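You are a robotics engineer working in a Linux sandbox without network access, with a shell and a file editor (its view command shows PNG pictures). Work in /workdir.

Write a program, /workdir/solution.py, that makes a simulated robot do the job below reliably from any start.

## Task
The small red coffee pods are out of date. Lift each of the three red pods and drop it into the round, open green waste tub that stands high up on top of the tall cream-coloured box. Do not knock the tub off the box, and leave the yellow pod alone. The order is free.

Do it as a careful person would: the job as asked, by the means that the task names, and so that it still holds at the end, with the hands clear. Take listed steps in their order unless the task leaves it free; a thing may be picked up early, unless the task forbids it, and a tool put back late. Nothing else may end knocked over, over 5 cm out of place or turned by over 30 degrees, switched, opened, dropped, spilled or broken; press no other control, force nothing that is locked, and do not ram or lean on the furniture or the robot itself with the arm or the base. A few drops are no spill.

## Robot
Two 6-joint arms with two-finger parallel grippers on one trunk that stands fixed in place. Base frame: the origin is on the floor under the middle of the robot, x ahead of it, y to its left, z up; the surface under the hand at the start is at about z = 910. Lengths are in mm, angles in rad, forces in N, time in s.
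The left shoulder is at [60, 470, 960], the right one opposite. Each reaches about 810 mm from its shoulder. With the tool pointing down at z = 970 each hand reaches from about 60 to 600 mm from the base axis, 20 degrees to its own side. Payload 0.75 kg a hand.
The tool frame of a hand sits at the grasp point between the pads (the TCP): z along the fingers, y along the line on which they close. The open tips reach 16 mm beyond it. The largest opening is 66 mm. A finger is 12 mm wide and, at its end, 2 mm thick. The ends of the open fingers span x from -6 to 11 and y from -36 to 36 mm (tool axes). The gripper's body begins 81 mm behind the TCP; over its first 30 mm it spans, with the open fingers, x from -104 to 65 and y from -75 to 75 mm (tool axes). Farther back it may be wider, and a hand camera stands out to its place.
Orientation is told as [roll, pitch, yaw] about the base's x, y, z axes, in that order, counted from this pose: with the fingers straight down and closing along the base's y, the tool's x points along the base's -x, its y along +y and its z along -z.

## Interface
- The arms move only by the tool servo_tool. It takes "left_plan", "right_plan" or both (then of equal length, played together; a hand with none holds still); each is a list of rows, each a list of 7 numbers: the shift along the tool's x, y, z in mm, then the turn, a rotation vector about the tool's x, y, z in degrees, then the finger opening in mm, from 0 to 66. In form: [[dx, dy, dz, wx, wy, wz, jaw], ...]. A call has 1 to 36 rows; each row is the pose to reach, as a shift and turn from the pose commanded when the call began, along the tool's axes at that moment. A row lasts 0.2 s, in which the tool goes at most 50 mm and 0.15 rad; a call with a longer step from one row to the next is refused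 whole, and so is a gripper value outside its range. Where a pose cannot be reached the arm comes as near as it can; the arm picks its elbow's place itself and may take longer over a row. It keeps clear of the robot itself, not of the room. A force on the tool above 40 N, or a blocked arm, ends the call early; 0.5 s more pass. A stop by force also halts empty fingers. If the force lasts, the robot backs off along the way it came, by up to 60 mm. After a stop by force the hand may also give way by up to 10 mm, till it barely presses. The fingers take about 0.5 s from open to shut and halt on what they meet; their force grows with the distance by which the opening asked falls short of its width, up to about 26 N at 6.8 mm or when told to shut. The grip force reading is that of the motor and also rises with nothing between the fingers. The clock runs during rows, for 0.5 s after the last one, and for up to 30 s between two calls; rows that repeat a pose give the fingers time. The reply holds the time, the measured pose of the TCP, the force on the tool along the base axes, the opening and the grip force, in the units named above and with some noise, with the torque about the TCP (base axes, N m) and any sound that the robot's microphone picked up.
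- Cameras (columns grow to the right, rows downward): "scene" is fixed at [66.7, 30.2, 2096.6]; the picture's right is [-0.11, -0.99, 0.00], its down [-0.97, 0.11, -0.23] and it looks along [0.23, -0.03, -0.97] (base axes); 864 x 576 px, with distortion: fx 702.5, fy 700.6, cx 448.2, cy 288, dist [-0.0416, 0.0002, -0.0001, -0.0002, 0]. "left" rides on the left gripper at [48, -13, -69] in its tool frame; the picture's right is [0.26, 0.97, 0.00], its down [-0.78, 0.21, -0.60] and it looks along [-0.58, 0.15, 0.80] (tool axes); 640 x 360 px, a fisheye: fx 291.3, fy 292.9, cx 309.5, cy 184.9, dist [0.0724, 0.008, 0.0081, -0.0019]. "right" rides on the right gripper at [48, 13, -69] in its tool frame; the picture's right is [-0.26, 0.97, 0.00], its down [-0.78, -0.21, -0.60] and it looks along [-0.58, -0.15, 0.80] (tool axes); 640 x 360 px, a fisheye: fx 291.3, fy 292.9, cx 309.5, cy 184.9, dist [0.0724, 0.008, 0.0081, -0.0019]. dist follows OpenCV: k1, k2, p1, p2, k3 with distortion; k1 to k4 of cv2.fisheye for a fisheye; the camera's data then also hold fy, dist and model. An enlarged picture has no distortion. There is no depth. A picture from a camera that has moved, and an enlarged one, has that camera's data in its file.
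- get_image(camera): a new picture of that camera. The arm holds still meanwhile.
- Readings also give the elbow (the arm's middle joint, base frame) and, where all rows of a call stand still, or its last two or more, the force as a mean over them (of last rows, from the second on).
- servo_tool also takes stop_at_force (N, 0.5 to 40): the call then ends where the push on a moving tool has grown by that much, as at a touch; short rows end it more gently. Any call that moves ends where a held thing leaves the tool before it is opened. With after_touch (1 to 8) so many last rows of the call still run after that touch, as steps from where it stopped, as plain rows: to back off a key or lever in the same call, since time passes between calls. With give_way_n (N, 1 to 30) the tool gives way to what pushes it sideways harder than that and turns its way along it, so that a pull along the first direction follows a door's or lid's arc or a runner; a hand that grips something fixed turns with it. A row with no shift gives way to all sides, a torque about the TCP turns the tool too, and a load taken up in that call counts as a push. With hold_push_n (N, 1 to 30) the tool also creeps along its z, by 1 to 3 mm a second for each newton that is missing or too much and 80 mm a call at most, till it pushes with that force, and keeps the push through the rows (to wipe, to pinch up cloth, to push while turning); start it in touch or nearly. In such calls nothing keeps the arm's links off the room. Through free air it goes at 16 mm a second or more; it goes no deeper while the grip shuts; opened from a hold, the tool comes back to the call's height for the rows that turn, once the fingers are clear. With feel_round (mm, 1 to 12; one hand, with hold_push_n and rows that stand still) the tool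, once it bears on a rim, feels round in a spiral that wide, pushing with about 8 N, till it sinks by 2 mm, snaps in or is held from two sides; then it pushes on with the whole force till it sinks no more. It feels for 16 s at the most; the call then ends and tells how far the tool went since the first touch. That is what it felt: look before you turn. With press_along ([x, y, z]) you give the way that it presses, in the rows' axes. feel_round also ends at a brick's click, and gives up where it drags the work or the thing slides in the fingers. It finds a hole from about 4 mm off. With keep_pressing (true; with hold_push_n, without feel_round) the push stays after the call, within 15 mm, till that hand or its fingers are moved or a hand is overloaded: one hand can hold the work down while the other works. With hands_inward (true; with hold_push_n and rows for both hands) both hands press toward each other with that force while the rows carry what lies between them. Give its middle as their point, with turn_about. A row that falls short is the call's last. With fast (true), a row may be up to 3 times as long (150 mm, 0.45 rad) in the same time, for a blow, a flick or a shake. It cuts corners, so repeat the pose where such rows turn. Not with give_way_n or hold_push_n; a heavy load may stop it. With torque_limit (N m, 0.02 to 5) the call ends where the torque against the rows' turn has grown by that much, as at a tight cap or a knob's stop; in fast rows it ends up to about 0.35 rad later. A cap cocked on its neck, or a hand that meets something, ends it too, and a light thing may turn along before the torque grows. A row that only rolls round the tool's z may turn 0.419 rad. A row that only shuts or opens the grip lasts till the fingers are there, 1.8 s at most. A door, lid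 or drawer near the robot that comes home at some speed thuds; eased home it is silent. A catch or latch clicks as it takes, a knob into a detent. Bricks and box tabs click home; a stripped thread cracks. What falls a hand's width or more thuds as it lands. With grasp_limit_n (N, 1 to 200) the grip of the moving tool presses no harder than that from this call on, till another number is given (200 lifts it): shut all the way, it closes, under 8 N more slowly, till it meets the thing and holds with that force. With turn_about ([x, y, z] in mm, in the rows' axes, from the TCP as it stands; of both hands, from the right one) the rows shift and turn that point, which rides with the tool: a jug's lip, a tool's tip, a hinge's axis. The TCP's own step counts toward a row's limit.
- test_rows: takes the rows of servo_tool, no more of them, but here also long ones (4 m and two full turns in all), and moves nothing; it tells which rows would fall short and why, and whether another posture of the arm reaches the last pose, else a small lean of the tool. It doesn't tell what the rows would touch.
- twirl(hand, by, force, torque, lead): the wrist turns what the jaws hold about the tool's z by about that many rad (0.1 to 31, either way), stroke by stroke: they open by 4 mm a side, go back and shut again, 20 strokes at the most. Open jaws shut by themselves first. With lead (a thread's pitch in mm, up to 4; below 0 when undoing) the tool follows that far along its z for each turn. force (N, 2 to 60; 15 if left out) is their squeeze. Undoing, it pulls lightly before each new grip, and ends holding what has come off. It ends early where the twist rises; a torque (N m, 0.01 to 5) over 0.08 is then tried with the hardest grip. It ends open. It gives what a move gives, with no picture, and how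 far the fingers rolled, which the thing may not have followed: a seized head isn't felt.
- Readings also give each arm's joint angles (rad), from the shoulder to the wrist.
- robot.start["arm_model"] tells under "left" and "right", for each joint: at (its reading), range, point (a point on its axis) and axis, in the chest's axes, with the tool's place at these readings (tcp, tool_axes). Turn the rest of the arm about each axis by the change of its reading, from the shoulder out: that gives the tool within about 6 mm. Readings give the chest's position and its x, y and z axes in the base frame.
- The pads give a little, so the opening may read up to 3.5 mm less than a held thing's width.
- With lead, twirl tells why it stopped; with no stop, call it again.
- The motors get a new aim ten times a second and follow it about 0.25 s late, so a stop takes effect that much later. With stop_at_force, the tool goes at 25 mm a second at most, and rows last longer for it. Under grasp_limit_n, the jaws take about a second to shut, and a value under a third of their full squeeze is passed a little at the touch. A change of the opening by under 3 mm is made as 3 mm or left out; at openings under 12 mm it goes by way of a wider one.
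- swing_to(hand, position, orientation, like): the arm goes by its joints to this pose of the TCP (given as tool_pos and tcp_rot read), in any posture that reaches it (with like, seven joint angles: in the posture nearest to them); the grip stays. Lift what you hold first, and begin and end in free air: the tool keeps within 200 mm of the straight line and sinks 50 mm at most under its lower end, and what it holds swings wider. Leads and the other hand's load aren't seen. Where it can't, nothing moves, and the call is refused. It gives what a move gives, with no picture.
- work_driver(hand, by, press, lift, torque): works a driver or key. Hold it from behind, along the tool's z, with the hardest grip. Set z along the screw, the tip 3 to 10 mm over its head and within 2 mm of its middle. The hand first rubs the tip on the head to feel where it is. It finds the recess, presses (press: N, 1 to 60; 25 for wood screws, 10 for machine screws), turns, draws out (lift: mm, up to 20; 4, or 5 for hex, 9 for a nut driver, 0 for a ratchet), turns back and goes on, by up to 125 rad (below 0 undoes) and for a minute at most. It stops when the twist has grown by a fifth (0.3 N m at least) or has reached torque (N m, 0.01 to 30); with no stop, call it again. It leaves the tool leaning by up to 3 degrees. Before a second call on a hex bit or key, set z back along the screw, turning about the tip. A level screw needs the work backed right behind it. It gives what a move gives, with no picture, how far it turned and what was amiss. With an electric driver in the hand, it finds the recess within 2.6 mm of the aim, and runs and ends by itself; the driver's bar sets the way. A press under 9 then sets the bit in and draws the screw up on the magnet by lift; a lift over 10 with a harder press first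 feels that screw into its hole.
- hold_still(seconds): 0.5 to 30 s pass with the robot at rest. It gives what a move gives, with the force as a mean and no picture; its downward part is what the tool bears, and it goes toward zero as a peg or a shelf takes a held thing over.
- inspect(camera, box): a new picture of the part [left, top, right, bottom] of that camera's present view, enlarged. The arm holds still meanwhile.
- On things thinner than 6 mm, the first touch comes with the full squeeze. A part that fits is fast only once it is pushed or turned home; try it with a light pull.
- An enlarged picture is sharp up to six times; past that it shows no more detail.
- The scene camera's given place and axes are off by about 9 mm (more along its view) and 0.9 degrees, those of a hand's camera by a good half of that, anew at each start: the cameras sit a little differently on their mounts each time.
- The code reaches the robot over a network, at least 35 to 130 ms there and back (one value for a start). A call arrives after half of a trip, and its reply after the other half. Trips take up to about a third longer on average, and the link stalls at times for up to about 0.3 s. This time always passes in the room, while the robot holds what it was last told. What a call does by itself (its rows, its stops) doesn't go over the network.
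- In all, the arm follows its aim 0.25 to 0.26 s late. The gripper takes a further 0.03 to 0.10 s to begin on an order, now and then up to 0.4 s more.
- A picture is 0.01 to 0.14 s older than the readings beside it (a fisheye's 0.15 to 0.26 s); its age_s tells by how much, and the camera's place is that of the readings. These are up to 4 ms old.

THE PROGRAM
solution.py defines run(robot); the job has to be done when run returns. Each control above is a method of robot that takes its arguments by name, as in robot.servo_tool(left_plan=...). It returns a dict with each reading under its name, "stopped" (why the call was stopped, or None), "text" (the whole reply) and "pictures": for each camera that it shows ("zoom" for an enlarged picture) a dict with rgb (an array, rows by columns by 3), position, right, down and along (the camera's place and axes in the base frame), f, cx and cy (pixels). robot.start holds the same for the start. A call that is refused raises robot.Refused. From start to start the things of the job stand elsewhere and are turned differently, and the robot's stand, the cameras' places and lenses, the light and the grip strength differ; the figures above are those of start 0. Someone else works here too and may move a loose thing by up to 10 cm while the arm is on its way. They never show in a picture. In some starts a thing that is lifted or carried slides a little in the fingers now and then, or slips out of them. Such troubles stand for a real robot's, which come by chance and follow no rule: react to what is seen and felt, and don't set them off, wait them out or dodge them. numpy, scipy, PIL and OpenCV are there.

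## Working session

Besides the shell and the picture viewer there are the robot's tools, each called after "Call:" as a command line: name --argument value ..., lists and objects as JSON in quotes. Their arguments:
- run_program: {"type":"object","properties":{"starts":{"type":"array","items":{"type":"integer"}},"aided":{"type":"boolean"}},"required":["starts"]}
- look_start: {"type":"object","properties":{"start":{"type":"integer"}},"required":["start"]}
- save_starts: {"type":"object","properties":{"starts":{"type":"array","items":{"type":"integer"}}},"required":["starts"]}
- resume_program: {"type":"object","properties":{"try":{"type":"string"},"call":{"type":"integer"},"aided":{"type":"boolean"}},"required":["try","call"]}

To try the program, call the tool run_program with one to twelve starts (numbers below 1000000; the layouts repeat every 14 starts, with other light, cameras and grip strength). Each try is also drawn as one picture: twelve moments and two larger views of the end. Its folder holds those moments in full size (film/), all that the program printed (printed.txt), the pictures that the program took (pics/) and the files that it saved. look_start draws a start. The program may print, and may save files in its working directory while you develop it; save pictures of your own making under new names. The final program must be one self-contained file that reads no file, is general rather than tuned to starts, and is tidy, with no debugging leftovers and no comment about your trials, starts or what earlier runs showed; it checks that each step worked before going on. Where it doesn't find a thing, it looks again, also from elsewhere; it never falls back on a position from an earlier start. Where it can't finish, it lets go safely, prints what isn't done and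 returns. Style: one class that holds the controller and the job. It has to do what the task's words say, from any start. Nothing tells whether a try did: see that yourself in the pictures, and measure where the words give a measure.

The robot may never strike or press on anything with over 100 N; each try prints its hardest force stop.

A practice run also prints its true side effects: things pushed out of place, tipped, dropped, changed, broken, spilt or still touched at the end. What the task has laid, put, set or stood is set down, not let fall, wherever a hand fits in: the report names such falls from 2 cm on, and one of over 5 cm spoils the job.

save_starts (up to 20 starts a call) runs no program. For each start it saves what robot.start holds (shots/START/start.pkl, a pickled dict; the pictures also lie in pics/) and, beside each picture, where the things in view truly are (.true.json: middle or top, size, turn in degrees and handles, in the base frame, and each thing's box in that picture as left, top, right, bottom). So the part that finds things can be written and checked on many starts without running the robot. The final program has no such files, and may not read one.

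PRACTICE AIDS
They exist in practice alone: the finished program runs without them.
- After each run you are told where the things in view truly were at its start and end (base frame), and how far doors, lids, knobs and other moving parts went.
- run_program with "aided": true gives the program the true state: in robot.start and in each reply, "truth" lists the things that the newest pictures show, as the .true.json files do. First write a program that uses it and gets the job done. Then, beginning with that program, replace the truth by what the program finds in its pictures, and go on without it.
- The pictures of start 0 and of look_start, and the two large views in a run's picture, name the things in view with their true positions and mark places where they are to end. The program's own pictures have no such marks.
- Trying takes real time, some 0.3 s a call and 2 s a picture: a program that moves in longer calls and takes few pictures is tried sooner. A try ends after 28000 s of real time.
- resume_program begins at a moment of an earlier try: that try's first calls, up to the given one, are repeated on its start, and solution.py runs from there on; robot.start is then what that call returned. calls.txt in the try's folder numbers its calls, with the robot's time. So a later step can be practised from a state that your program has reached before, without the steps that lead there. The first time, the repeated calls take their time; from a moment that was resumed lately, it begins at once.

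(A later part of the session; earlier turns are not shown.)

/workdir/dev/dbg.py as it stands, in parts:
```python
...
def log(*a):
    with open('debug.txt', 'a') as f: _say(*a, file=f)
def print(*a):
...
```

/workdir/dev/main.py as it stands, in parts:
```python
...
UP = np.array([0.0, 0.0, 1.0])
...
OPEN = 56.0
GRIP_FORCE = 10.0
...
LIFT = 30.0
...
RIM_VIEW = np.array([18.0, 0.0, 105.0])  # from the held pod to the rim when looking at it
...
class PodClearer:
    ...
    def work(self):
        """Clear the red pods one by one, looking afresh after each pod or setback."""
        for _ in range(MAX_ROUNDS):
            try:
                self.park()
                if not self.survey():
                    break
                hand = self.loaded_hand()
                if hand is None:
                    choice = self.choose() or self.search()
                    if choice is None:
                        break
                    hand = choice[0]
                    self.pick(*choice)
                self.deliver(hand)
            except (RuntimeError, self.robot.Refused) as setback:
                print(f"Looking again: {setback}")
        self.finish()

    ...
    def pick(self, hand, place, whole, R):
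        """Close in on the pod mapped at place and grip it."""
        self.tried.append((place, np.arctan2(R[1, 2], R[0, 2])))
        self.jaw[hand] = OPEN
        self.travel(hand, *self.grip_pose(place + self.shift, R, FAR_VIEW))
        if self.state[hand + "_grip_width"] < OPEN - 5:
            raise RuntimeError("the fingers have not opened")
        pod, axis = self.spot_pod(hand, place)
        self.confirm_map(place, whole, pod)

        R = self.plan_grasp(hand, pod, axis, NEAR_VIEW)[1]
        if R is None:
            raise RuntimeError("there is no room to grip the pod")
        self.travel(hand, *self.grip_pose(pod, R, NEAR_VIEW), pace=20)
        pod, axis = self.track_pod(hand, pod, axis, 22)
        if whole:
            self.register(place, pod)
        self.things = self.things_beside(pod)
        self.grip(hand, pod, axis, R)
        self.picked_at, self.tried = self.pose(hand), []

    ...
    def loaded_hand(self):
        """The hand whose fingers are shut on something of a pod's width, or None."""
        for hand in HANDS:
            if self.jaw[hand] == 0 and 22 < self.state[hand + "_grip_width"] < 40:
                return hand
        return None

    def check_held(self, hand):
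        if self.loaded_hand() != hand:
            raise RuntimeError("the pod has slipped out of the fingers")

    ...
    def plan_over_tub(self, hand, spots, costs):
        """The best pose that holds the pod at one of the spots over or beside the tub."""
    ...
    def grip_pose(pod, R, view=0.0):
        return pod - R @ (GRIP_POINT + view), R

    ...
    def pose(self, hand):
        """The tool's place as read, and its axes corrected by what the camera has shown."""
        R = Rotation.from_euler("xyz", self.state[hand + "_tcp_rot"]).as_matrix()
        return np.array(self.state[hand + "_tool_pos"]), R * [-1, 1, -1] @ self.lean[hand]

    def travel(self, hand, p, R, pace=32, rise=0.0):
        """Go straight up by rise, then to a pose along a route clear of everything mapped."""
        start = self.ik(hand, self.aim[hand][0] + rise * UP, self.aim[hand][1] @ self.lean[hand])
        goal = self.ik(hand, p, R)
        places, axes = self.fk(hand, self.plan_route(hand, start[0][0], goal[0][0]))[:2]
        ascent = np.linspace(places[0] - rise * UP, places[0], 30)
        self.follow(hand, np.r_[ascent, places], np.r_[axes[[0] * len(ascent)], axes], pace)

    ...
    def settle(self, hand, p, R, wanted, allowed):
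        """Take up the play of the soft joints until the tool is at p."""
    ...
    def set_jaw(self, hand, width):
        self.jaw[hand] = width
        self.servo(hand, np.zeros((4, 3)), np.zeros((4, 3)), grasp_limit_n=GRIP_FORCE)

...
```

```bash
cd /workdir && cat > dev/exp.py <<'E'
def print(*a): log(*a)
MAX_ROUNDS = 36
class Exp(Dbg):
    k = 0
    def choose(s):
        pods = s.pods
        if pods: s.pods = [pods[s.k % len(pods)]]
        c = super().choose(); s.pods = pods
        return c or super().choose()
    def pick(s, *a):
        global GRIP_FORCE
        s.k += 1; GRIP_FORCE = (10.0, 20.0)[s.k % 2]
        super().pick(*a)
    def deliver(s, hand):
        w0 = s.state[hand + '_grip_width']; p0 = s.pose(hand)[0] - s.shift - s.tub
        R = s.plan_over_tub(hand, [s.tub + s.shift + 36 * UP], 0)[1]
        try:
            s.travel(hand, *s.grip_pose(s.tub + s.shift, R, RIM_VIEW), pace=24, rise=LIFT)
            s.put_back_()
            log('CYCLE', GRIP_FORCE, w0, s.w1, p0[:2])
        except RuntimeError as e:
            log('CYCLE', GRIP_FORCE, w0, 'SLIP' if 'held' in str(e) else str(e)[:40], p0[:2], 'at', s.pose(hand)[0] - s.shift - s.tub * [1, 1, 0]); raise
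    def put_back_(s):
        hand = s.loaded_hand(); s.check_held(hand or 'left')
        p, R = s.picked_at
        s.travel(hand, p + LIFT * UP, R, pace=24)
        s.w1 = s.state[hand + '_grip_width']
        s.settle(hand, p + 15 * UP, R, 4, 15); s.settle(hand, p + UP, R, 2.0, 15.0)
        s.set_jaw(hand, OPEN)
def run(robot):
    open('debug.txt', 'w').close()
    Exp(robot).work()
E
cat dev/main.py dev/dbg.py dev/exp.py > solution.py
```

```text
(no output)
```

Call:
run_program --starts '[218,213,208]'

```text
start 218: the program ran to its end; ended at 761 s after 276 calls; force stops 0; side effects: pod decaf on the floor; picture: runs/015_start218/film.png
truly, at the start (base frame, mm): coffee pod middle [392.0, -54.0, 923.0], turned -147.0 degrees; food scraps tub middle [500.0, -60.0, 1120.0], turned 180.0 degrees; coffee pod middle [518.0, 94.0, 923.0], turned -115.0 degrees; coffee pod middle [435.0, 57.0, 923.0], turned 28.0 degrees; salad spinner crank middle [521.0, -490.0, 1061.0], turned to -0.0 degrees (shut 0.0, open 360.0); salad spinner lid middle [530.0, -489.0, 1045.0], turned to -0.0 degrees (shut 0.0, open 100.0); salad spinner basket middle [530.0, -490.0, 957.0], turned to 0.0 degrees (shut 0.0, open 360.0); salad spinner middle [530.0, -490.0, 973.0], turned -180.0 degrees; lettuce leaf middle [503.0, -257.0, 911.0], its own corners [[553.0, -222.0, 911.0], [518.0, -197.0, 911.0], [439.0, -274.0, 911.0], [509.0, -321.0, 912.0]], 100% lying open
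truly, at the end (base frame, mm): coffee pod middle [241.0, -74.0, 13.0], turned -44.0 degrees; food scraps tub middle [500.0, -60.0, 1120.0], turned 180.0 degrees; coffee pod middle [597.0, -17.0, 923.0], turned 110.0 degrees; coffee pod middle [453.0, 1.0, 923.0], turned 143.0 degrees; salad spinner crank middle [521.0, -490.0, 1061.0], turned to -0.0 degrees (shut 0.0, open 360.0); salad spinner lid middle [530.0, -489.0, 1045.0], turned to -0.0 degrees (shut 0.0, open 100.0); salad spinner basket middle [530.0, -490.0, 957.0], turned to 0.0 degrees (shut 0.0, open 360.0); salad spinner middle [530.0, -490.0, 973.0], turned -180.0 degrees; lettuce leaf middle [503.0, -257.0, 911.0], its own corners [[553.0, -222.0, 911.0], [518.0, -197.0, 911.0], [439.0, -274.0, 911.0], [509.0, -321.0, 912.0]], 100% lying open
truly, parts that move: salad spinner crank turns from 0 (shut) to 360 (open) degrees: -0 at the start, -0 to -0 on the way, -0 at the end; salad spinner lid turns from 0 (shut) to 100 (open) degrees: -0 at the start, -0 to -0 on the way, -0 at the end; salad spinner basket turns from 0 (shut) to 360 (open) degrees: 0 at the start, 0 to 0 on the way, 0 at the end; fourth yellow food tub lid turns from 0 (shut) to 115 (open) degrees: -0 at the start, -0 to -0 on the way, -0 at the end

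start 213: the program ran to its end; ended at 1194 s after 408 calls; force stops 1, the hardest at 41 N; side effects: pod decaf on the floor; picture: runs/015_start213/film.png
truly, at the start (base frame, mm): coffee pod middle [315.0, 23.0, 923.0], turned 7.0 degrees; food scraps tub middle [450.0, -10.0, 1120.0], turned 180.0 degrees; coffee pod middle [407.0, 116.0, 923.0], turned -23.0 degrees; coffee pod middle [332.0, 137.0, 923.0], turned 59.0 degrees; salad spinner crank middle [471.0, -440.0, 1061.0], turned to -0.0 degrees (shut 0.0, open 360.0); salad spinner lid middle [480.0, -439.0, 1045.0], turned to -0.0 degrees (shut 0.0, open 100.0); salad spinner basket middle [480.0, -440.0, 957.0], turned to 0.0 degrees (shut 0.0, open 360.0); salad spinner middle [480.0, -440.0, 973.0], turned -180.0 degrees; lettuce leaf middle [453.0, -207.0, 911.0], its own corners [[503.0, -172.0, 911.0], [468.0, -147.0, 911.0], [389.0, -224.0, 911.0], [459.0, -271.0, 912.0]], 100% lying open
truly, at the end (base frame, mm): coffee pod middle [170.0, 81.0, 59.0], turned -44.0 degrees; food scraps tub middle [450.0, -10.0, 1120.0], turned 180.0 degrees; coffee pod middle [392.0, 182.0, 13.0], turned -20.0 degrees; coffee pod middle [482.0, 105.0, 924.0], turned 2.0 degrees; salad spinner crank middle [471.0, -440.0, 1061.0], turned to -0.0 degrees (shut 0.0, open 360.0); salad spinner lid middle [480.0, -439.0, 1045.0], turned to -0.0 degrees (shut 0.0, open 100.0); salad spinner basket middle [480.0, -440.0, 957.0], turned to 0.0 degrees (shut 0.0, open 360.0); salad spinner middle [480.0, -440.0, 973.0], turned -180.0 degrees; lettuce leaf middle [453.0, -207.0, 911.0], its own corners [[503.0, -172.0, 911.0], [468.0, -147.0, 911.0], [389.0, -224.0, 911.0], [459.0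, -271.0, 912.0]], 100% lying open
truly, parts that move: salad spinner crank turns from 0 (shut) to 360 (open) degrees: -0 at the start, -0 to -0 on the way, -0 at the end; salad spinner lid turns from 0 (shut) to 100 (open) degrees: -0 at the start, -0 to -0 on the way, -0 at the end; salad spinner basket turns from 0 (shut) to 360 (open) degrees: 0 at the start, 0 to 0 on the way, 0 at the end; fourth yellow food tub lid turns from 0 (shut) to 115 (open) degrees: -0 at the start, -0 to -0 on the way, -0 at the end

start 208: the program ran to its end; ended at 1332 s after 498 calls; force stops 0; side effects: pod decaf on the floor; picture: runs/015_start208/film.png
truly, at the start (base frame, mm): coffee pod middle [396.0, -29.0, 923.0], turned -18.0 degrees; food scraps tub middle [500.0, -10.0, 1120.0], turned 180.0 degrees; coffee pod middle [505.0, 130.0, 923.0], turned 137.0 degrees; coffee pod middle [439.0, 147.0, 923.0], turned 173.0 degrees; salad spinner crank middle [521.0, -440.0, 1061.0], turned to -0.0 degrees (shut 0.0, open 360.0); salad spinner lid middle [530.0, -439.0, 1045.0], turned to -0.0 degrees (shut 0.0, open 100.0); salad spinner basket middle [530.0, -440.0, 957.0], turned to 0.0 degrees (shut 0.0, open 360.0); salad spinner middle [530.0, -440.0, 973.0], turned -180.0 degrees; lettuce leaf middle [503.0, -207.0, 911.0], its own corners [[553.0, -172.0, 911.0], [518.0, -147.0, 911.0], [439.0, -224.0, 911.0], [509.0, -271.0, 912.0]], 100% lying open
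truly, at the end (base frame, mm): coffee pod middle [165.0, 28.0, 59.0], turned 171.0 degrees; food scraps tub middle [500.0, -10.0, 1120.0], turned 180.0 degrees; coffee pod middle [491.0, 12.0, 1102.0], turned -116.0 degrees; salad spinner crank middle [521.0, -440.0, 1061.0], turned to -0.0 degrees (shut 0.0, open 360.0); salad spinner lid middle [530.0, -439.0, 1045.0], turned to -0.0 degrees (shut 0.0, open 100.0); salad spinner basket middle [530.0, -440.0, 957.0], turned to 0.0 degrees (shut 0.0, open 360.0); salad spinner middle [530.0, -440.0, 973.0], turned -180.0 degrees; lettuce leaf middle [503.0, -207.0, 911.0], its own corners [[553.0, -172.0, 911.0], [518.0, -147.0, 911.0], [439.0, -224.0, 911.0], [509.0, -271.0, 912.0]], 100% lying open
truly, parts that move: salad spinner crank turns from 0 (shut) to 360 (open) degrees: -0 at the start, -0 to -0 on the way, -0 at the end; salad spinner lid turns from 0 (shut) to 100 (open) degrees: -0 at the start, -0 to -0 on the way, -0 at the end; salad spinner basket turns from 0 (shut) to 360 (open) degrees: 0 at the start, 0 to 0 on the way, 0 at the end; fourth yellow food tub lid turns from 0 (shut) to 115 (open) degrees: -0 at the start, -0 to -0 on the way, -0 at the end
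```

```bash
cd /workdir && cp dev/main.py solution.py; cat > dev/cyc.py <<'E'
import re,sys
for d in sys.argv[1:]:
    print('==',d); out=[]; kind=''
    for l in open(d+'/debug.txt'):
        l=re.sub(r'\s+',' ',l.strip())
        if l.startswith('GRIP'): kind='L' if 'lying' in l else 'U'
        if l.startswith('CYCLE'):
            t=l.split(' ',4); f=t[1][:2]
            out.append(f'{kind}{f}:{t[2]}>{t[3]}'+(' '+re.sub(r'\.\d*','',t[4]) if not t[3][0].isdigit() else ''))
        elif l.startswith('Looking') and 'held thing' not in l: out.append('!'+l[15:48])
    print(' | '.join(out))
E
python3 dev/cyc.py runs/015_start2*
```

```text
== runs/015_start208
U20:32.8>29.8 | U10:32.6>32.3 | U20:32.3>32.2 | U10:32.8>27.9 | U20:32.5>32.3 | U10:32.6>32.6 | U20:32.3>32.3 | U10:32.6>SLIP [ 5 146] at [ 19 134 1020] | U20:32.2>SLIP [-114 -18] at [-113 -19 950] | U10:33.0>SLIP [ 21 156] at [ -34 73 1246] | U20:32.3>31.4 | U10:33.0>30.7 | U20:32.9>29.3 | U10:31.6>31.6 | U20:32.3>32.1 | U10:32.8>SLIP [-93 -16] at [-121 -32 1038] | U20:32.5>SLIP [-61 153] at [-47 137 988 ] | U10:32.8>32.8 | U20:31.8>28.7 | U10:33.2>SLIP [-125 -34] at [-125 -27 955] | U20:31.5>31.5 | U10:31.8>SLIP [-44 145] at [ -32 121 1021] | U20:32.3>SLIP [-119 -33] at [-122 -13 1009] | U10:32.8>32.8 | U20:31.8>28.3 | U10:31.9>31.8 | U20:32.3>SLIP [-12 125] at [ 10 110 1047] | L10:37.0>SLIP [101 112] at [ -13 73 1237]
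== runs/015_start213
!the hand camera shows no red pod  | U10:32.5>SLIP [-102 -17] at [ -81 23 1211] | !the pod is not where it was | U10:33.0>SLIP [-125 141 ] at [ -88 112 1018] | U20:31.8>30.0 | !the pod is not where it was | !the pod is not where it was | U10:32.0>SLIP [-79 126] at [ -58 107 1054] | !the hand camera shows no red pod  | U10:32.2>31.2 | L20:31.8>31.2 | !the pod is not where it was | U20:32.5>32.5 | !the pod is not where it was | !the hand camera shows no red pod  | U10:33.0>30.0 | !the pod is not where it was | !the pod is not where it was | U20:32.0>stopped in row 1 (left hand): the force [-41 127] at [-38 130 929] | !stopped in row 1 (left hand): the | L10:31.5>31.0 | !the hand camera shows no red pod  | U10:32.8>SLIP [-39 123] at [ -38 86 1212] | !the pod is not where it was | !the hand camera shows no red pod  | !the pod is not where it was | !the hand camera shows no red pod  | !the hand camera shows no red pod  | !the hand camera shows no red pod  | L20:37.5>37.5 | !the hand camera shows no red pod  | L20:31.2>29.8 | !the hand camera shows no red pod  | L20:30.8>29.5 | !the hand camera shows no red pod  | !the pod is not where it was | !the hand camera shows no red pod 
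== runs/015_start218
!the hand camera shows no red pod  | U10:32.2>29.9 | U20:31.2>29.1 | U10:33.0>31.2 | U20:31.5>SLIP [-67 113] at [ -29 105 1055] | U10:31.5>SLIP [ 22 158] at [ -11 99 1136] | U20:32.2>24.7 | U10:31.5>SLIP [81 85] at [ 97 96 1013] | U20:32.5>SLIP [-14 132] at [ 2 118 1033] | U10:32.5>31.7 | U20:31.7>SLIP [-113 -79] at [-121 -38 1005] | !the hand camera shows no red pod  | U20:32.2>31.7 | U10:32.0>SLIP [ 6 110] at [ 22 105 1197] | !the hand camera shows no red pod  | !the hand camera shows no red pod  | !there is no room to grip the pod | !the hand camera shows no red pod  | !the hand camera shows no red pod  | !there is no room to grip the pod | !the hand camera shows no red pod  | !the hand camera shows no red pod  | !there is no room to grip the pod | !there is no room to grip the pod | !there is no room to grip the pod | !there is no room to grip the pod
```

```bash
cd /workdir && grep -B13 -m1 "CYCLE.*stopped in row 1" runs/015_start213/debug.txt | sed 's/  */ /g' | cut -c1-190; echo ======; awk '/CYCLE/{n++} n>=13' runs/015_start218/debug.txt | grep -v "^   t\|fit 0.[5]" | sed 's/  */ /g; s/array//g' | cut -c1-170 | sed -n '1,16p;40,50p'
```

```text
GRIP left [-39.4 122.7 926.5] heading -68 tilt 30 upright
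 t 647.3 l to [405.7 117.8 940.7] err [ 1. -0.4 0.1] [-0.2 0.1 0.1] F [-11.5, 11.6, -0.2] w 56.2 gaps [43.7 34.3 15.3] q3 1.73
 fit 0.96 [-0.8 1. 0.2] [-0.1 0.2 57.3]
 pod [409.8 107. 923.7] dev [-0.8 1. 0.2] eye [ 41.7 -14.8 -67.4] 0.58
 t 649.3 l to [408. 111.4 927.1] err [0.5 0. 1.3] [ 0.1 -0.2 0. ] F [-8.3, 9.9, 1.5] w 56.2 gaps [35.9 27. 2.9] q3 1.72
 jaw 0.0 32.0 19.9
 t 661.8 l to [ 395.3 51.6 1221.8] err [-0.9 1.4 -3.8] [ 0.4 0.2 -0. ] F [-5.5, 9.1, -11.0] w 26.5 gaps [ 51.3 261.4 139.9] q3 1.30
 t 672.1 l to [408.8 110.8 957.4] err [ 0.9 -2. 9.4] [-1. -0.7 -0. ] F [0.9, 0.3, 4.2] w 26.5 gaps [37.8 36.9 34.2] q3 1.66
 t 673.9 l to [408.8 110.8 942.4] err [-0.3 -0.1 -1.5] [0.1 0.3 0. ] F [1.6, -2.2, 7.0] w 26.5 gaps [35.9 29.2 8.5] q3 1.69
 t 675.7 l to [408.8 110.8 928.4] err [ 2. -2.9 10. ] [-1. -0.8 0.1] F [5.9, -4.2, 16.8] w 26.5 gaps [35.6 25.1 5.8] q3 1.71
 t 677.1 l to [408.8 110.8 928.4] err [ 2. -3. 9.9] [-1.2 -1. -0.1] F [4.1, -2.6, 21.0] w 26.5 gaps [36. 24.9 5.7] q3 1.71
 t 678.5 l to [408.8 110.8 928.4] err [ 1.9 -2.9 9.7] [-1.1 -1.1 0.1] F [4.2, -4.5, 25.6] w 26.5 gaps [35.7 25. 5.4] q3 1.71
 t 680.0 l to [408.8 110.8 928.4] err [ 1.7 -2.1 7.8] [-1. -0.8 -0.3] F [-2.7, -0.6, 28.2] w 27.0 gaps [36. 25. 3.6] q3 1.71
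CYCLE 20.0 32.0 stopped in row 1 (left hand): the force [-41.2 127.5] at [-38.2 130. 929.2]
======
```

```bash
cd /workdir && grep -v "^   t\|fit 0.[5]\|jaw\|GRIP" runs/015_start213/debug.txt | sed 's/  */ /g; s/array//g; s/ eye.*//; s/SURVEY \[[^]]*\] \[[^]]*\]/S/; s/ red [0-9]*$//; s/Looking again//' | cut -c1-130 | sed -n '9,22p;30,50p'
```

```text
 pod [362.5 -38.5 940. ] dev [ 5.3 -2.4 14.1] lean [0.8 3.4 1. ]
 fit 0.97 [-5.3 2.8 -0.4] [-0.1 -1.1 57.3]
 pod [357.2 -35.7 939.6] dev [-5.3 2.8 -0.4]
 fit 0.97 [-1.4 -1.2 -0.4] [ 0.4 -1.4 57.3]
 pod [355.8 -36.9 939.2] dev [-1.4 -1.2 -0.4]
CYCLE 10.0 32.5 SLIP [-102.8 -17.4] at [ -81.3 23.4 1211.8]
: stopped in row 19 (left hand): the held thing left the tool; the commanded pose is now the measured one
S [(([335.9, 138.2]), True), (([410.9, 118.7]), True), (([286.6, 108.4]), False)] shift [ -5.6 -13.2 13.1]
PICK left [286.6 108.4 926.5]
 fit 0.96 [66.5 33.9 -6.9] [-0.8 2.7 57.2]
: the pod is not where it was
S [(([335.8, 138.2]), True), (([410.9, 118.7]), True), (([286.7, 108.3]), False)] shift [ -5.6 -13.2 13.1]
PICK left [335.8 138.2 926.5]
 fit 0.85 [16.7 3.9 -6.1] [-1.2 1.5 57.3]
S [(([377.3, 115.9]), False), (([411.8, 118.8]), False), (([286.7, 108.3]), False)] shift [ 3.9 -7.3 8.2]
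PICK left [411.8 118.8 926.5]
 fit 0.81 [-12.6 10.7 -44. ] [-5.7 -7.7 56.5]
 fit 0.71 [-47.5 11. -46.7] [-6. -8.1 56.4]
 pod [392.3 107.6 914.4] dev [-23.4 -4. -20.3] lean [-0.7 -5.9 2.1]
 fit 0.75 [-10.2 1.9 15.2] [-7.9 -2.9 56.7]
 fit 0.75 [25. 1. 21.1] [-7.2 -2.9 56.8]
 pod [382.1 109.5 929.6] dev [-10.2 1.9 15.2]
 fit 0.74 [-2.4 -0.6 -0.2] [-7.8 -2.7 56.7]
 fit 0.73 [32.7 -1.6 5.7] [-6.2 -3.8 56.8]
 pod [379.7 108.8 929.4] dev [-2.4 -0.6 -0.2]
CYCLE 20.0 31.8 30.0 [-82. 123.1]
S [(([379.1, 118. ]), False), (([413.5, 118.7]), False), (([286.7, 108.4]), False)] shift [ 3.9 -7.3 8.2]
PICK left [286.7 108.4 926.5]
 fit 0.75 [107.8 -1.1 16.2] [-8.5 0.5 56.7]
: the pod is not where it was
S [(([379.1, 118. ]), False), (([413.5, 118.8]), False), (([286.7, 108.3]), False)] shift [ 3.9 -7.3 8.2]
PICK left [379.1 118. 926.5]
 fit 0.65 [22.1 2.1 14. ] [-9.2 -3.2 56.5]
 pod [405.1 112.9 948.7] dev [22.1 2.1 14. ] lean [-0.7 -5.9 2.1]
 fit 0.66 [ -3.4 0.2 -32.2] [-0.3 -0.5 57.3]
```

```bash
cd /workdir && wc -l dev/main.py && cat dev/main.py | sed -n 1,420p
```

```text
986 dev/main.py
"""Drop the three red coffee pods into the green tub on top of the tall box.

The scene camera maps the counter, the hand camera guides the fingers onto each
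pod and over the tub, and every move is planned against a model of the arm and
of the things on the counter. Lengths are in mm and angles in rad.
"""
import cv2
import numpy as np
from scipy.optimize import least_squares
from scipy.spatial.transform import Rotation

HANDS = ("left", "right")
UP = np.array([0.0, 0.0, 1.0])
POD_COUNT = 3
MAX_ROUNDS = 30
MAX_TRIES_PER_SPOT = 6

# Sizes of the things.
TABLE_Z = 910.0
BOX_HALF = np.array([60.0, 40.0])
BOX_TOP = TABLE_Z + 175
RIM_Z = BOX_TOP + 70
TUB_R, TUB_FOOT_R, TUB_WALL = 50.0, 45.0, 3.0
POD_R = 18.0
POD_FLANGE = ((18.4, -12.0), (18.4, -10.75))  # radius, height over the pod's middle
POD_BODY = ((14.1, -10.75), (11.8, 10.0), (5.5, 15.5))
POD_STEPS = ((17.0, TABLE_Z + 12), (12.5, TABLE_Z + 26))  # as an obstacle: radius, top
SEEMING_LEAN = np.radians(13)  # how far a pod at rest may seem to lean
UPRIGHT = np.cos(SEEMING_LEAN)

# The grip.
OPEN = 56.0
GRIP_FORCE = 10.0
GRIP_POINT = np.array([2.5, 0.0, 5.0])  # about where a held pod sits, in tool axes
GRIP_HEIGHT = 16.5  # of that point over the counter
TIP_CORNER = np.array([9.0, 0.0, 16.0])  # the lowest point of the tilted fingers
FIRM_WIDTH = 30.5  # a narrower grip holds a standing pod too high up on its taper
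LIFT = 30.0
FAR_VIEW, NEAR_VIEW, LAST_VIEW = np.array(  # from the grip to the pod at each look, tool axes
    [[-30.0, 0.0, 145.0], [0.0, 0.0, 55.0], [0.0, 0.0, 16.0]])
RIM_VIEW = np.array([18.0, 0.0, 105.0])  # from the held pod to the rim when looking at it
FINGER_SECTIONS = (  # z, least x, greatest x, thickness
    (16, -3, 9, 2), (10, -6, 11, 5), (4, -8, 12, 7), (-4, -12, 14, 11),
    (-12, -16, 16, 15), (-22, -21, 19, 19), (-34, -28, 22, 24),
    (-46, -32, 32, 29), (-58, -32, 34, 32), (-72, -26, 26, 32))

# The pictures.
FIRST_DOUBT = 25.0  # how far off the map may be until a hand has seen a pod close up
FINGERTIP_VIEW = [190, 10, 430, 220]
CELL = 2.0
PLAN = np.moveaxis(np.mgrid[100:900:CELL, -600:600:CELL], 0, -1)


class PodClearer:
    """Controller and job. A step that fails raises RuntimeError and is tried anew."""

    def __init__(self, robot):
        self.robot, self.state = robot, robot.start
        self.lean = {hand: np.eye(3) for hand in HANDS}  # true tool axes in the read ones
        self.home = {hand: self.pose(hand) for hand in HANDS}
        self.aim = dict(self.home)  # the commanded poses, which the soft joints trail
        self.jaw = dict.fromkeys(HANDS, OPEN)
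        self.arm = {hand: self.read_arm(hand) for hand in HANDS}
        self.eye = {hand: (robot.start["pictures"][hand]["position"] - p) @ R
                    for hand, (p, R) in self.home.items()}  # camera place in tool axes
        self.eye_score = dict.fromkeys(HANDS, 0.3)
        self.practised = set()  # the hands whose lean has been measured

        self.tub = self.box = self.contents = None
        self.pods = []  # (place, whether it was seen whole) of the red pods on the counter
        self.things = np.empty((0, 4))  # upright cylinders: x, y, radius, top
        self.shift = np.zeros(3)  # from the map to the arm's readings, where the hand works
        self.counter_shift = np.zeros(3)  # the same down on the counter
        self.shift_doubt = FIRST_DOUBT
        self.pending_match = None
        self.tried = []
        self.picked_at = None
        self.binned = 0

    # ------------------------------------------------------------------ the job

    def work(self):
        """Clear the red pods one by one, looking afresh after each pod or setback."""
        for _ in range(MAX_ROUNDS):
            try:
                self.park()
                if not self.survey():
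                    break
                hand = self.loaded_hand()
                if hand is None:
                    choice = self.choose() or self.search()
                    if choice is None:
                        break
                    hand = choice[0]
                    self.pick(*choice)
                self.deliver(hand)
            except (RuntimeError, self.robot.Refused) as setback:
                print(f"Looking again: {setback}")
        self.finish()

    def finish(self):
        """Leave the hands empty and clear, and tell how the job stands."""
        for step in (self.put_back, self.park):
            try:
                step()
            except (RuntimeError, self.robot.Refused) as setback:
                print(f"Could not withdraw: {setback}")
        if self.tub is None:
            print("Not done: the green tub is not to be seen on its box.")
        if self.binned >= POD_COUNT and not self.pods:
            print("Done: the three red pods are in the tub.")
        else:
            print(f"Not done: {self.binned} of {POD_COUNT} red pods were seen to land in "
                  f"the tub and {len(self.pods)} are seen outside it.")

    def survey(self):
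        """Map the tub, the box, the pods and the clutter; False if the tub isn't found."""
        picture, self.tub = self.overview()
        if self.tub is None:
            return False
        self.box = self.find_box(picture)
        self.pods, yellow, clutter = self.find_things(picture)
        self.things = np.reshape([[*place[:2], *step] for place, _ in self.pods + yellow
                                  for step in POD_STEPS] + clutter, (-1, 4))

        if self.pending_match and self.still_there(self.pending_match[0], self.pods):
            self.register(*self.pending_match)
        self.pending_match, self.shift = None, self.counter_shift

        contents = self.tub_contents(picture)
        if self.picked_at is not None and self.loaded_hand() is None:
            self.picked_at = None
            if self.gained_pod(self.contents, contents):
                self.binned += 1
                print(f"Pod {self.binned} is in the tub.")
        self.contents = contents
        return True

    def overview(self):
        """A scene picture and the tub in it, looking again with a raised hand if need be."""
        picture = self.scene_picture()
        tub = self.find_tub(picture, 0.45)
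        for hand in HANDS:
            if tub is None:
                picture, side_view = self.look_from_side(hand)
                tub = self.find_tub(picture, 0.45, self.find_tub(side_view, 0.25))
        return picture, tub

    def look_from_side(self, hand):
        """Raise a hand high beside the work: the scene picture then, and the hand's own."""
        place = self.home[hand][0] * [0.8, 0.6, 0] + (RIM_Z + 170) * UP
        self.travel(hand, place, self.attitude(-np.sign(place[1]) * 0.9, 0.7))
        picture, side_view = self.scene_picture(), self.hand_picture(hand)
        self.park()
        return picture, dict(side_view, position=side_view["position"] - self.shift)

    def choose(self):
        """The easiest (hand, place, seen whole, attitude) among the mapped pods, or None."""
        best_cost, best = np.inf, None
        for place, whole in self.pods:
            if len(self.headings_tried(place)) >= MAX_TRIES_PER_SPOT:
                continue
            for hand in HANDS:
                cost, R = self.plan_grasp(hand, place + self.shift, UP, FAR_VIEW)
                across = max((self.tub - place)[1] * np.sign(self.home[hand][0][1]), 0)
                cost += 30 * (not whole) + 0.4 * across + 15 * (hand not in self.practised)
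                if cost < best_cost:
                    best_cost, best = cost, (hand, place, whole, R)
        return best

    def search(self):
        """Look behind the box from either side if a pod is unaccounted for."""
        if self.binned + len(self.pods) >= POD_COUNT:
            return None
        for hand in HANDS:
            found = self.find_things(self.look_from_side(hand)[1])[0]
            self.pods = [(place, False) for place, _ in found
                         if np.linalg.norm((place - self.tub)[:2]) < 200]
            self.shift_doubt = FIRST_DOUBT
            choice = self.choose()
            if choice:
                return choice
        return None

    def pick(self, hand, place, whole, R):
        """Close in on the pod mapped at place and grip it."""
        self.tried.append((place, np.arctan2(R[1, 2], R[0, 2])))
        self.jaw[hand] = OPEN
        self.travel(hand, *self.grip_pose(place + self.shift, R, FAR_VIEW))
        if self.state[hand + "_grip_width"] < OPEN - 5:
            raise RuntimeError("the fingers have not opened")
        pod, axis = self.spot_pod(hand, place)
        self.confirm_map(place, whole, pod)

        R = self.plan_grasp(hand, pod, axis, NEAR_VIEW)[1]
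        if R is None:
            raise RuntimeError("there is no room to grip the pod")
        self.travel(hand, *self.grip_pose(pod, R, NEAR_VIEW), pace=20)
        pod, axis = self.track_pod(hand, pod, axis, 22)
        if whole:
            self.register(place, pod)
        self.things = self.things_beside(pod)
        self.grip(hand, pod, axis, R)
        self.picked_at, self.tried = self.pose(hand), []

    def grip(self, hand, pod, axis, R):
        """Shut the fingers on the widest part of the pod, anew if they miss it."""
        for tries_left in (2, 1, 0):
            self.move(hand, self.grasp_pose(pod, axis, R, LAST_VIEW))
            pod, axis = self.track_pod(hand, pod, axis, 10)
            self.move(hand, self.grasp_pose(pod, axis, R))
            self.settle(hand, *self.grasp_pose(pod, axis, R), 1.5, 5.0)
            self.set_jaw(hand, 0.0)
            if self.loaded_hand() != hand:
                raise RuntimeError("the fingers missed the pod")
            if self.state[hand + "_grip_width"] > FIRM_WIDTH or axis[2] < 0.7 or not tries_left:
                return
            self.set_jaw(hand, OPEN)

    def confirm_map(self, place, whole, pod):
        """Check that nothing has been moved, and tie the map to the pod that the hand sees."""
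        picture = self.scene_picture()
        tub = self.find_tub(picture, 0.6)
        red, yellow, _ = self.find_things(picture)
        strays = [found for found, seen_whole in red + yellow if seen_whole
                  and np.all(np.linalg.norm(self.things[:, :2] - found[:2], axis=1) > 10)]
        if whole and strays or tub is not None and np.linalg.norm(tub - self.tub) > 8:
            raise RuntimeError("something has been moved")
        if not whole:
            return
        if np.linalg.norm(pod - place - self.shift) > 10 and not self.still_there(place, red):
            self.pending_match = (place, pod)
            self.tried.pop()
            raise RuntimeError("the hand camera and the map disagree about the pod")
        self.register(place, pod)

    def register(self, place, pod):
        self.shift = self.counter_shift = pod - place
        self.shift_doubt = 0.0

    @staticmethod
    def still_there(place, pods):
        return any(whole and np.linalg.norm(found - place) < 4 for found, whole in pods)

    def deliver(self, hand):
        """Lift the held pod, carry it to the tub, let it drop in and draw back."""
        self.check_held(hand)
        R = self.plan_over_tub(hand, [self.tub + self.shift + 36 * UP], 0)[1]
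        lookout = self.grip_pose(self.tub + self.shift, R, RIM_VIEW)
        self.travel(hand, *lookout, pace=24, rise=LIFT)
        self.settle(hand, *lookout, 8.0, 30.0)
        self.sight_tub(hand)

        offsets = np.vstack([np.zeros(3), 13 * self.circle(8)])
        heights = np.arange(24, 56, 4)
        spots = self.tub + self.shift + offsets[:, None] + heights[:, None] * UP
        costs = self.crowding(offsets)[:, None] + 0.4 * heights
        drop = self.plan_over_tub(hand, spots.reshape(-1, 3), costs.ravel())
        entry = self.grip_pose(self.tub + self.shift + 35 * UP, drop[1], 35 * UP)
        self.move(hand, entry, drop)
        self.settle(hand, *drop, 5.0, 12.0)
        self.check_held(hand)
        self.set_jaw(hand, OPEN)
        self.move(hand, (entry[0] + 10 * UP, entry[1]), lookout)

    def put_back(self):
        """Stand a pod that could not be delivered where it was taken from."""
        hand = self.loaded_hand()
        if hand is not None:
            p, R = self.picked_at
            self.things = self.things_beside(p)
            self.travel(hand, p + 2 * LIFT * UP, R, rise=LIFT)
            self.move(hand, (p + 15 * UP, R))
            self.settle(hand, p + UP, R, 2.0, 15.0)
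            self.set_jaw(hand, OPEN)

    def park(self):
        """Bring both hands home, clear of the work and out of the scene camera's view."""
        for hand in HANDS:
            p, R = self.pose(hand)
            if np.linalg.norm(p - self.home[hand][0]) < 45:
                continue
            if self.loaded_hand() != hand:
                self.jaw[hand] = OPEN
            back = p + 45 * UP - 25 * R[:, 2]
            hemmed_in = self.clearance(hand, self.ik(hand, p, R)[0])[0] < 30
            if hemmed_in and self.ik(hand, back, R)[1][0]:
                self.move(hand, (back, R))
            self.travel(hand, *self.home[hand])

    def loaded_hand(self):
        """The hand whose fingers are shut on something of a pod's width, or None."""
        for hand in HANDS:
            if self.jaw[hand] == 0 and 22 < self.state[hand + "_grip_width"] < 40:
                return hand
        return None

    def check_held(self, hand):
        if self.loaded_hand() != hand:
            raise RuntimeError("the pod has slipped out of the fingers")

    # ----------------------------------------------------------------- planning

    def plan_grasp(self, hand, pod, axis, view):
        """Cost and attitude of the roomiest grasp, or (inf, None)."""
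        heading, tilt = self.grid(np.radians(np.arange(-180, 180, 7.5)),
                                  np.radians(np.arange(20, 51, 5))).T
        R = self.attitude(heading, tilt)
        stages = np.array([self.grasp_pose(pod, axis, R, back)[0]
                           for back in (view, NEAR_VIEW, LAST_VIEW, 0)])
        solutions = [self.ik(hand, p, R) for p in (*stages, stages[-1] + 2 * LIFT * UP)]
        ok = np.all([reached for _, reached in solutions], axis=0)
        if not ok.any():
            return np.inf, None
        heading, tilt, R, others = heading[ok], tilt[ok], R[ok], self.things_beside(pod)
        q = np.array([joints[ok] for joints, _ in solutions])
        tower, things, ground = (gap.reshape(len(q), -1) for gap in
                                 self.gaps(hand, q.reshape(-1, 6), others))
        tower[0] -= self.shift_doubt
        tower, things, q = tower.min(0), things.min(0), q[3]
        sight = np.linspace(stages[:3, ok] + R @ self.eye[hand], pod - 12 * UP, 12, axis=2)
        sight = self.thing_gaps(sight - self.shift, others) - np.linspace(3, POD_R, 12)

        cost = (np.maximum(35 - tower, 0) + 4 * np.maximum(15 - tower, 0)
                + np.maximum(20 - things, 0) + 5 * np.maximum(6 - things, 0)
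                + 2 * np.maximum(-sight.min(2), 0).sum(0)
                + 8 * np.abs(tilt - 0.55) + 4 * np.abs(q[:, 3])
                + 10 * np.maximum(0.7 - q[:, 4], 0) + 20 * np.maximum(0.9 - q[:, 2], 0))
        if axis[2] < 0.7:  # a pod on its side is gripped across or along its axis
            askew = heading - np.arctan2(axis[1], axis[0])
            cost += 25 * np.sin(2 * askew) ** 2 + 12 * np.sin(askew) ** 2
        earlier = self.headings_tried(pod - self.shift)
        if view is NEAR_VIEW:  # the hand is there already: spare it a needless turn
            cost += 6 * Rotation.from_matrix(R @ self.pose(hand)[1].T).magnitude()
            earlier = earlier[:-1]
        for before in earlier:
            cost += 5 + 20 * np.exp(12 * (np.cos(heading - before) - 1))
        cost[(tower < 4) | (things < -8) | (ground.min(0) < -20)] = np.inf
        return cost.min(), R[cost.argmin()] if np.isfinite(cost.min()) else None

    def headings_tried(self, place):
        return [heading for spot, heading in self.tried if np.linalg.norm(spot - place) < 20]

    def plan_over_tub(self, hand, spots, costs):
        """The best pose that holds the pod at one of the spots over or beside the tub."""
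        index, tilt = self.grid(np.arange(len(spots)), np.radians(np.arange(46, 81, 2))).T
        index = index.astype(int)
        spot = np.asarray(spots)[index]
        reach = spot - self.arm[hand]["shoulder"]
        p, R = self.grip_pose(spot, self.attitude(np.arctan2(reach[:, 1], reach[:, 0]), tilt))
        q, ok = self.ik(hand, p, R)
        gap = self.gaps(hand, q, self.things[:0])[0]
        cost = (np.broadcast_to(costs, len(spots))[index] + 15 * np.abs(tilt - 0.95)
                + 60 * np.maximum(0.8 - q[:, 2], 0) + 2 * np.maximum(18 - gap, 0))
        cost[~ok | (gap < 10)] = np.inf
        if not np.isfinite(cost.min()):
            raise RuntimeError("the tub is out of reach")
        return p[cost.argmin()], R[cost.argmin()]

    def crowding(self, offsets):
        """A cost for each offset from the tub's middle that favours its empty parts."""
        filled = self.disc_cells(TUB_R)[self.is_red(self.contents)]
        if len(filled) < 20:
            return -0.2 * np.linalg.norm(offsets, axis=1)
        return -0.6 * np.linalg.norm(offsets[:, None] - filled, axis=-1).mean(1)

    def plan_route(self, hand, start, goal):
        """Joint angles along a curve from start to goal that bends round what is in the way.

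        A held pod is kept near the box, so that it is over the counter and not over its edge.
        """
        loaded = self.loaded_hand() == hand and self.tub is not None

        def curves(bends, count):
            u = np.linspace(0, 1, count)[:, None]
            waves = np.sin(np.pi * u * [1, 2, 3])
            return start + u * (goal - start) + waves @ bends.reshape(-1, 3, 6)

        def score(bends, _):
            q = curves(bends, 14)[:, 1:-1].reshape(-1, 6)
            gap = self.clearance(hand, q)
            cost = np.maximum(45 - gap, 0) ** 2
            if loaded:
                away = np.linalg.norm((self.fk(hand, q)[0] - self.shift - self.tub)[:, :2], axis=1)
                cost = 0.2 * cost + 8 * np.maximum(30 - gap, 0) ** 2 + 6 * np.maximum(away - 95, 0)
            cost += 6000 * np.maximum(-self.joint_slack(hand, q), 0)
            return -cost.reshape(len(bends), -1).mean(1) - 150 * (bends ** 2).sum(1)

        spread = np.outer([1, 0.4, 0.2], [0.12, 0.15, 0.15, 0.2, 0.15, 0.15]).ravel()
        bend = np.zeros(len(spread))
        if score(bend[None], 0)[0] < -1:
            bend = self.optimise(score, spread, 16 if loaded else 6, 150)[0]
        route = curves(bend[None], 400)[0]
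        gap = self.clearance(hand, route[::7])
        if gap.min() < min(15, gap[0] - 4, gap[-1] - 4):
            raise RuntimeError("there is no clear way for the arm")
        return route

    def things_beside(self, pod):
        """The mapped things but for the pod itself and what it lies on."""
        distance = np.linalg.norm(self.things[:, :2] - (pod - self.shift)[:2], axis=1)
        return self.things[distance > self.things[:, 2] + 8]

    def clearance(self, hand, q):
        tower, things, table = self.gaps(hand, q, self.things)
        return np.min([tower - self.shift_doubt, things + 15, table + 10], axis=0)

    def gaps(self, hand, q, things):
        """Least distances of hand and forearm from box and tub, other things and counter."""
        p, R, wrist, elbow = self.fk(hand, q)
        outline = self.outline(hand)
        forearm = np.linspace(wrist, elbow, 8, axis=1)
        points = np.concatenate([p[:, None] + outline @ R.swapaxes(1, 2), forearm], 1) - self.shift
        girth = np.r_[np.zeros(len(outline)), np.full(8, 40.0)]
        xy, z = points[..., :2], points[..., 2]

        tower = np.full(z.shape, 500.0)
        ground = TABLE_Z  # rises away from the box and beyond it, where unmapped things may stand
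        if self.tub is not None:
            away = np.linalg.norm(xy - self.tub[:2], axis=-1)
```

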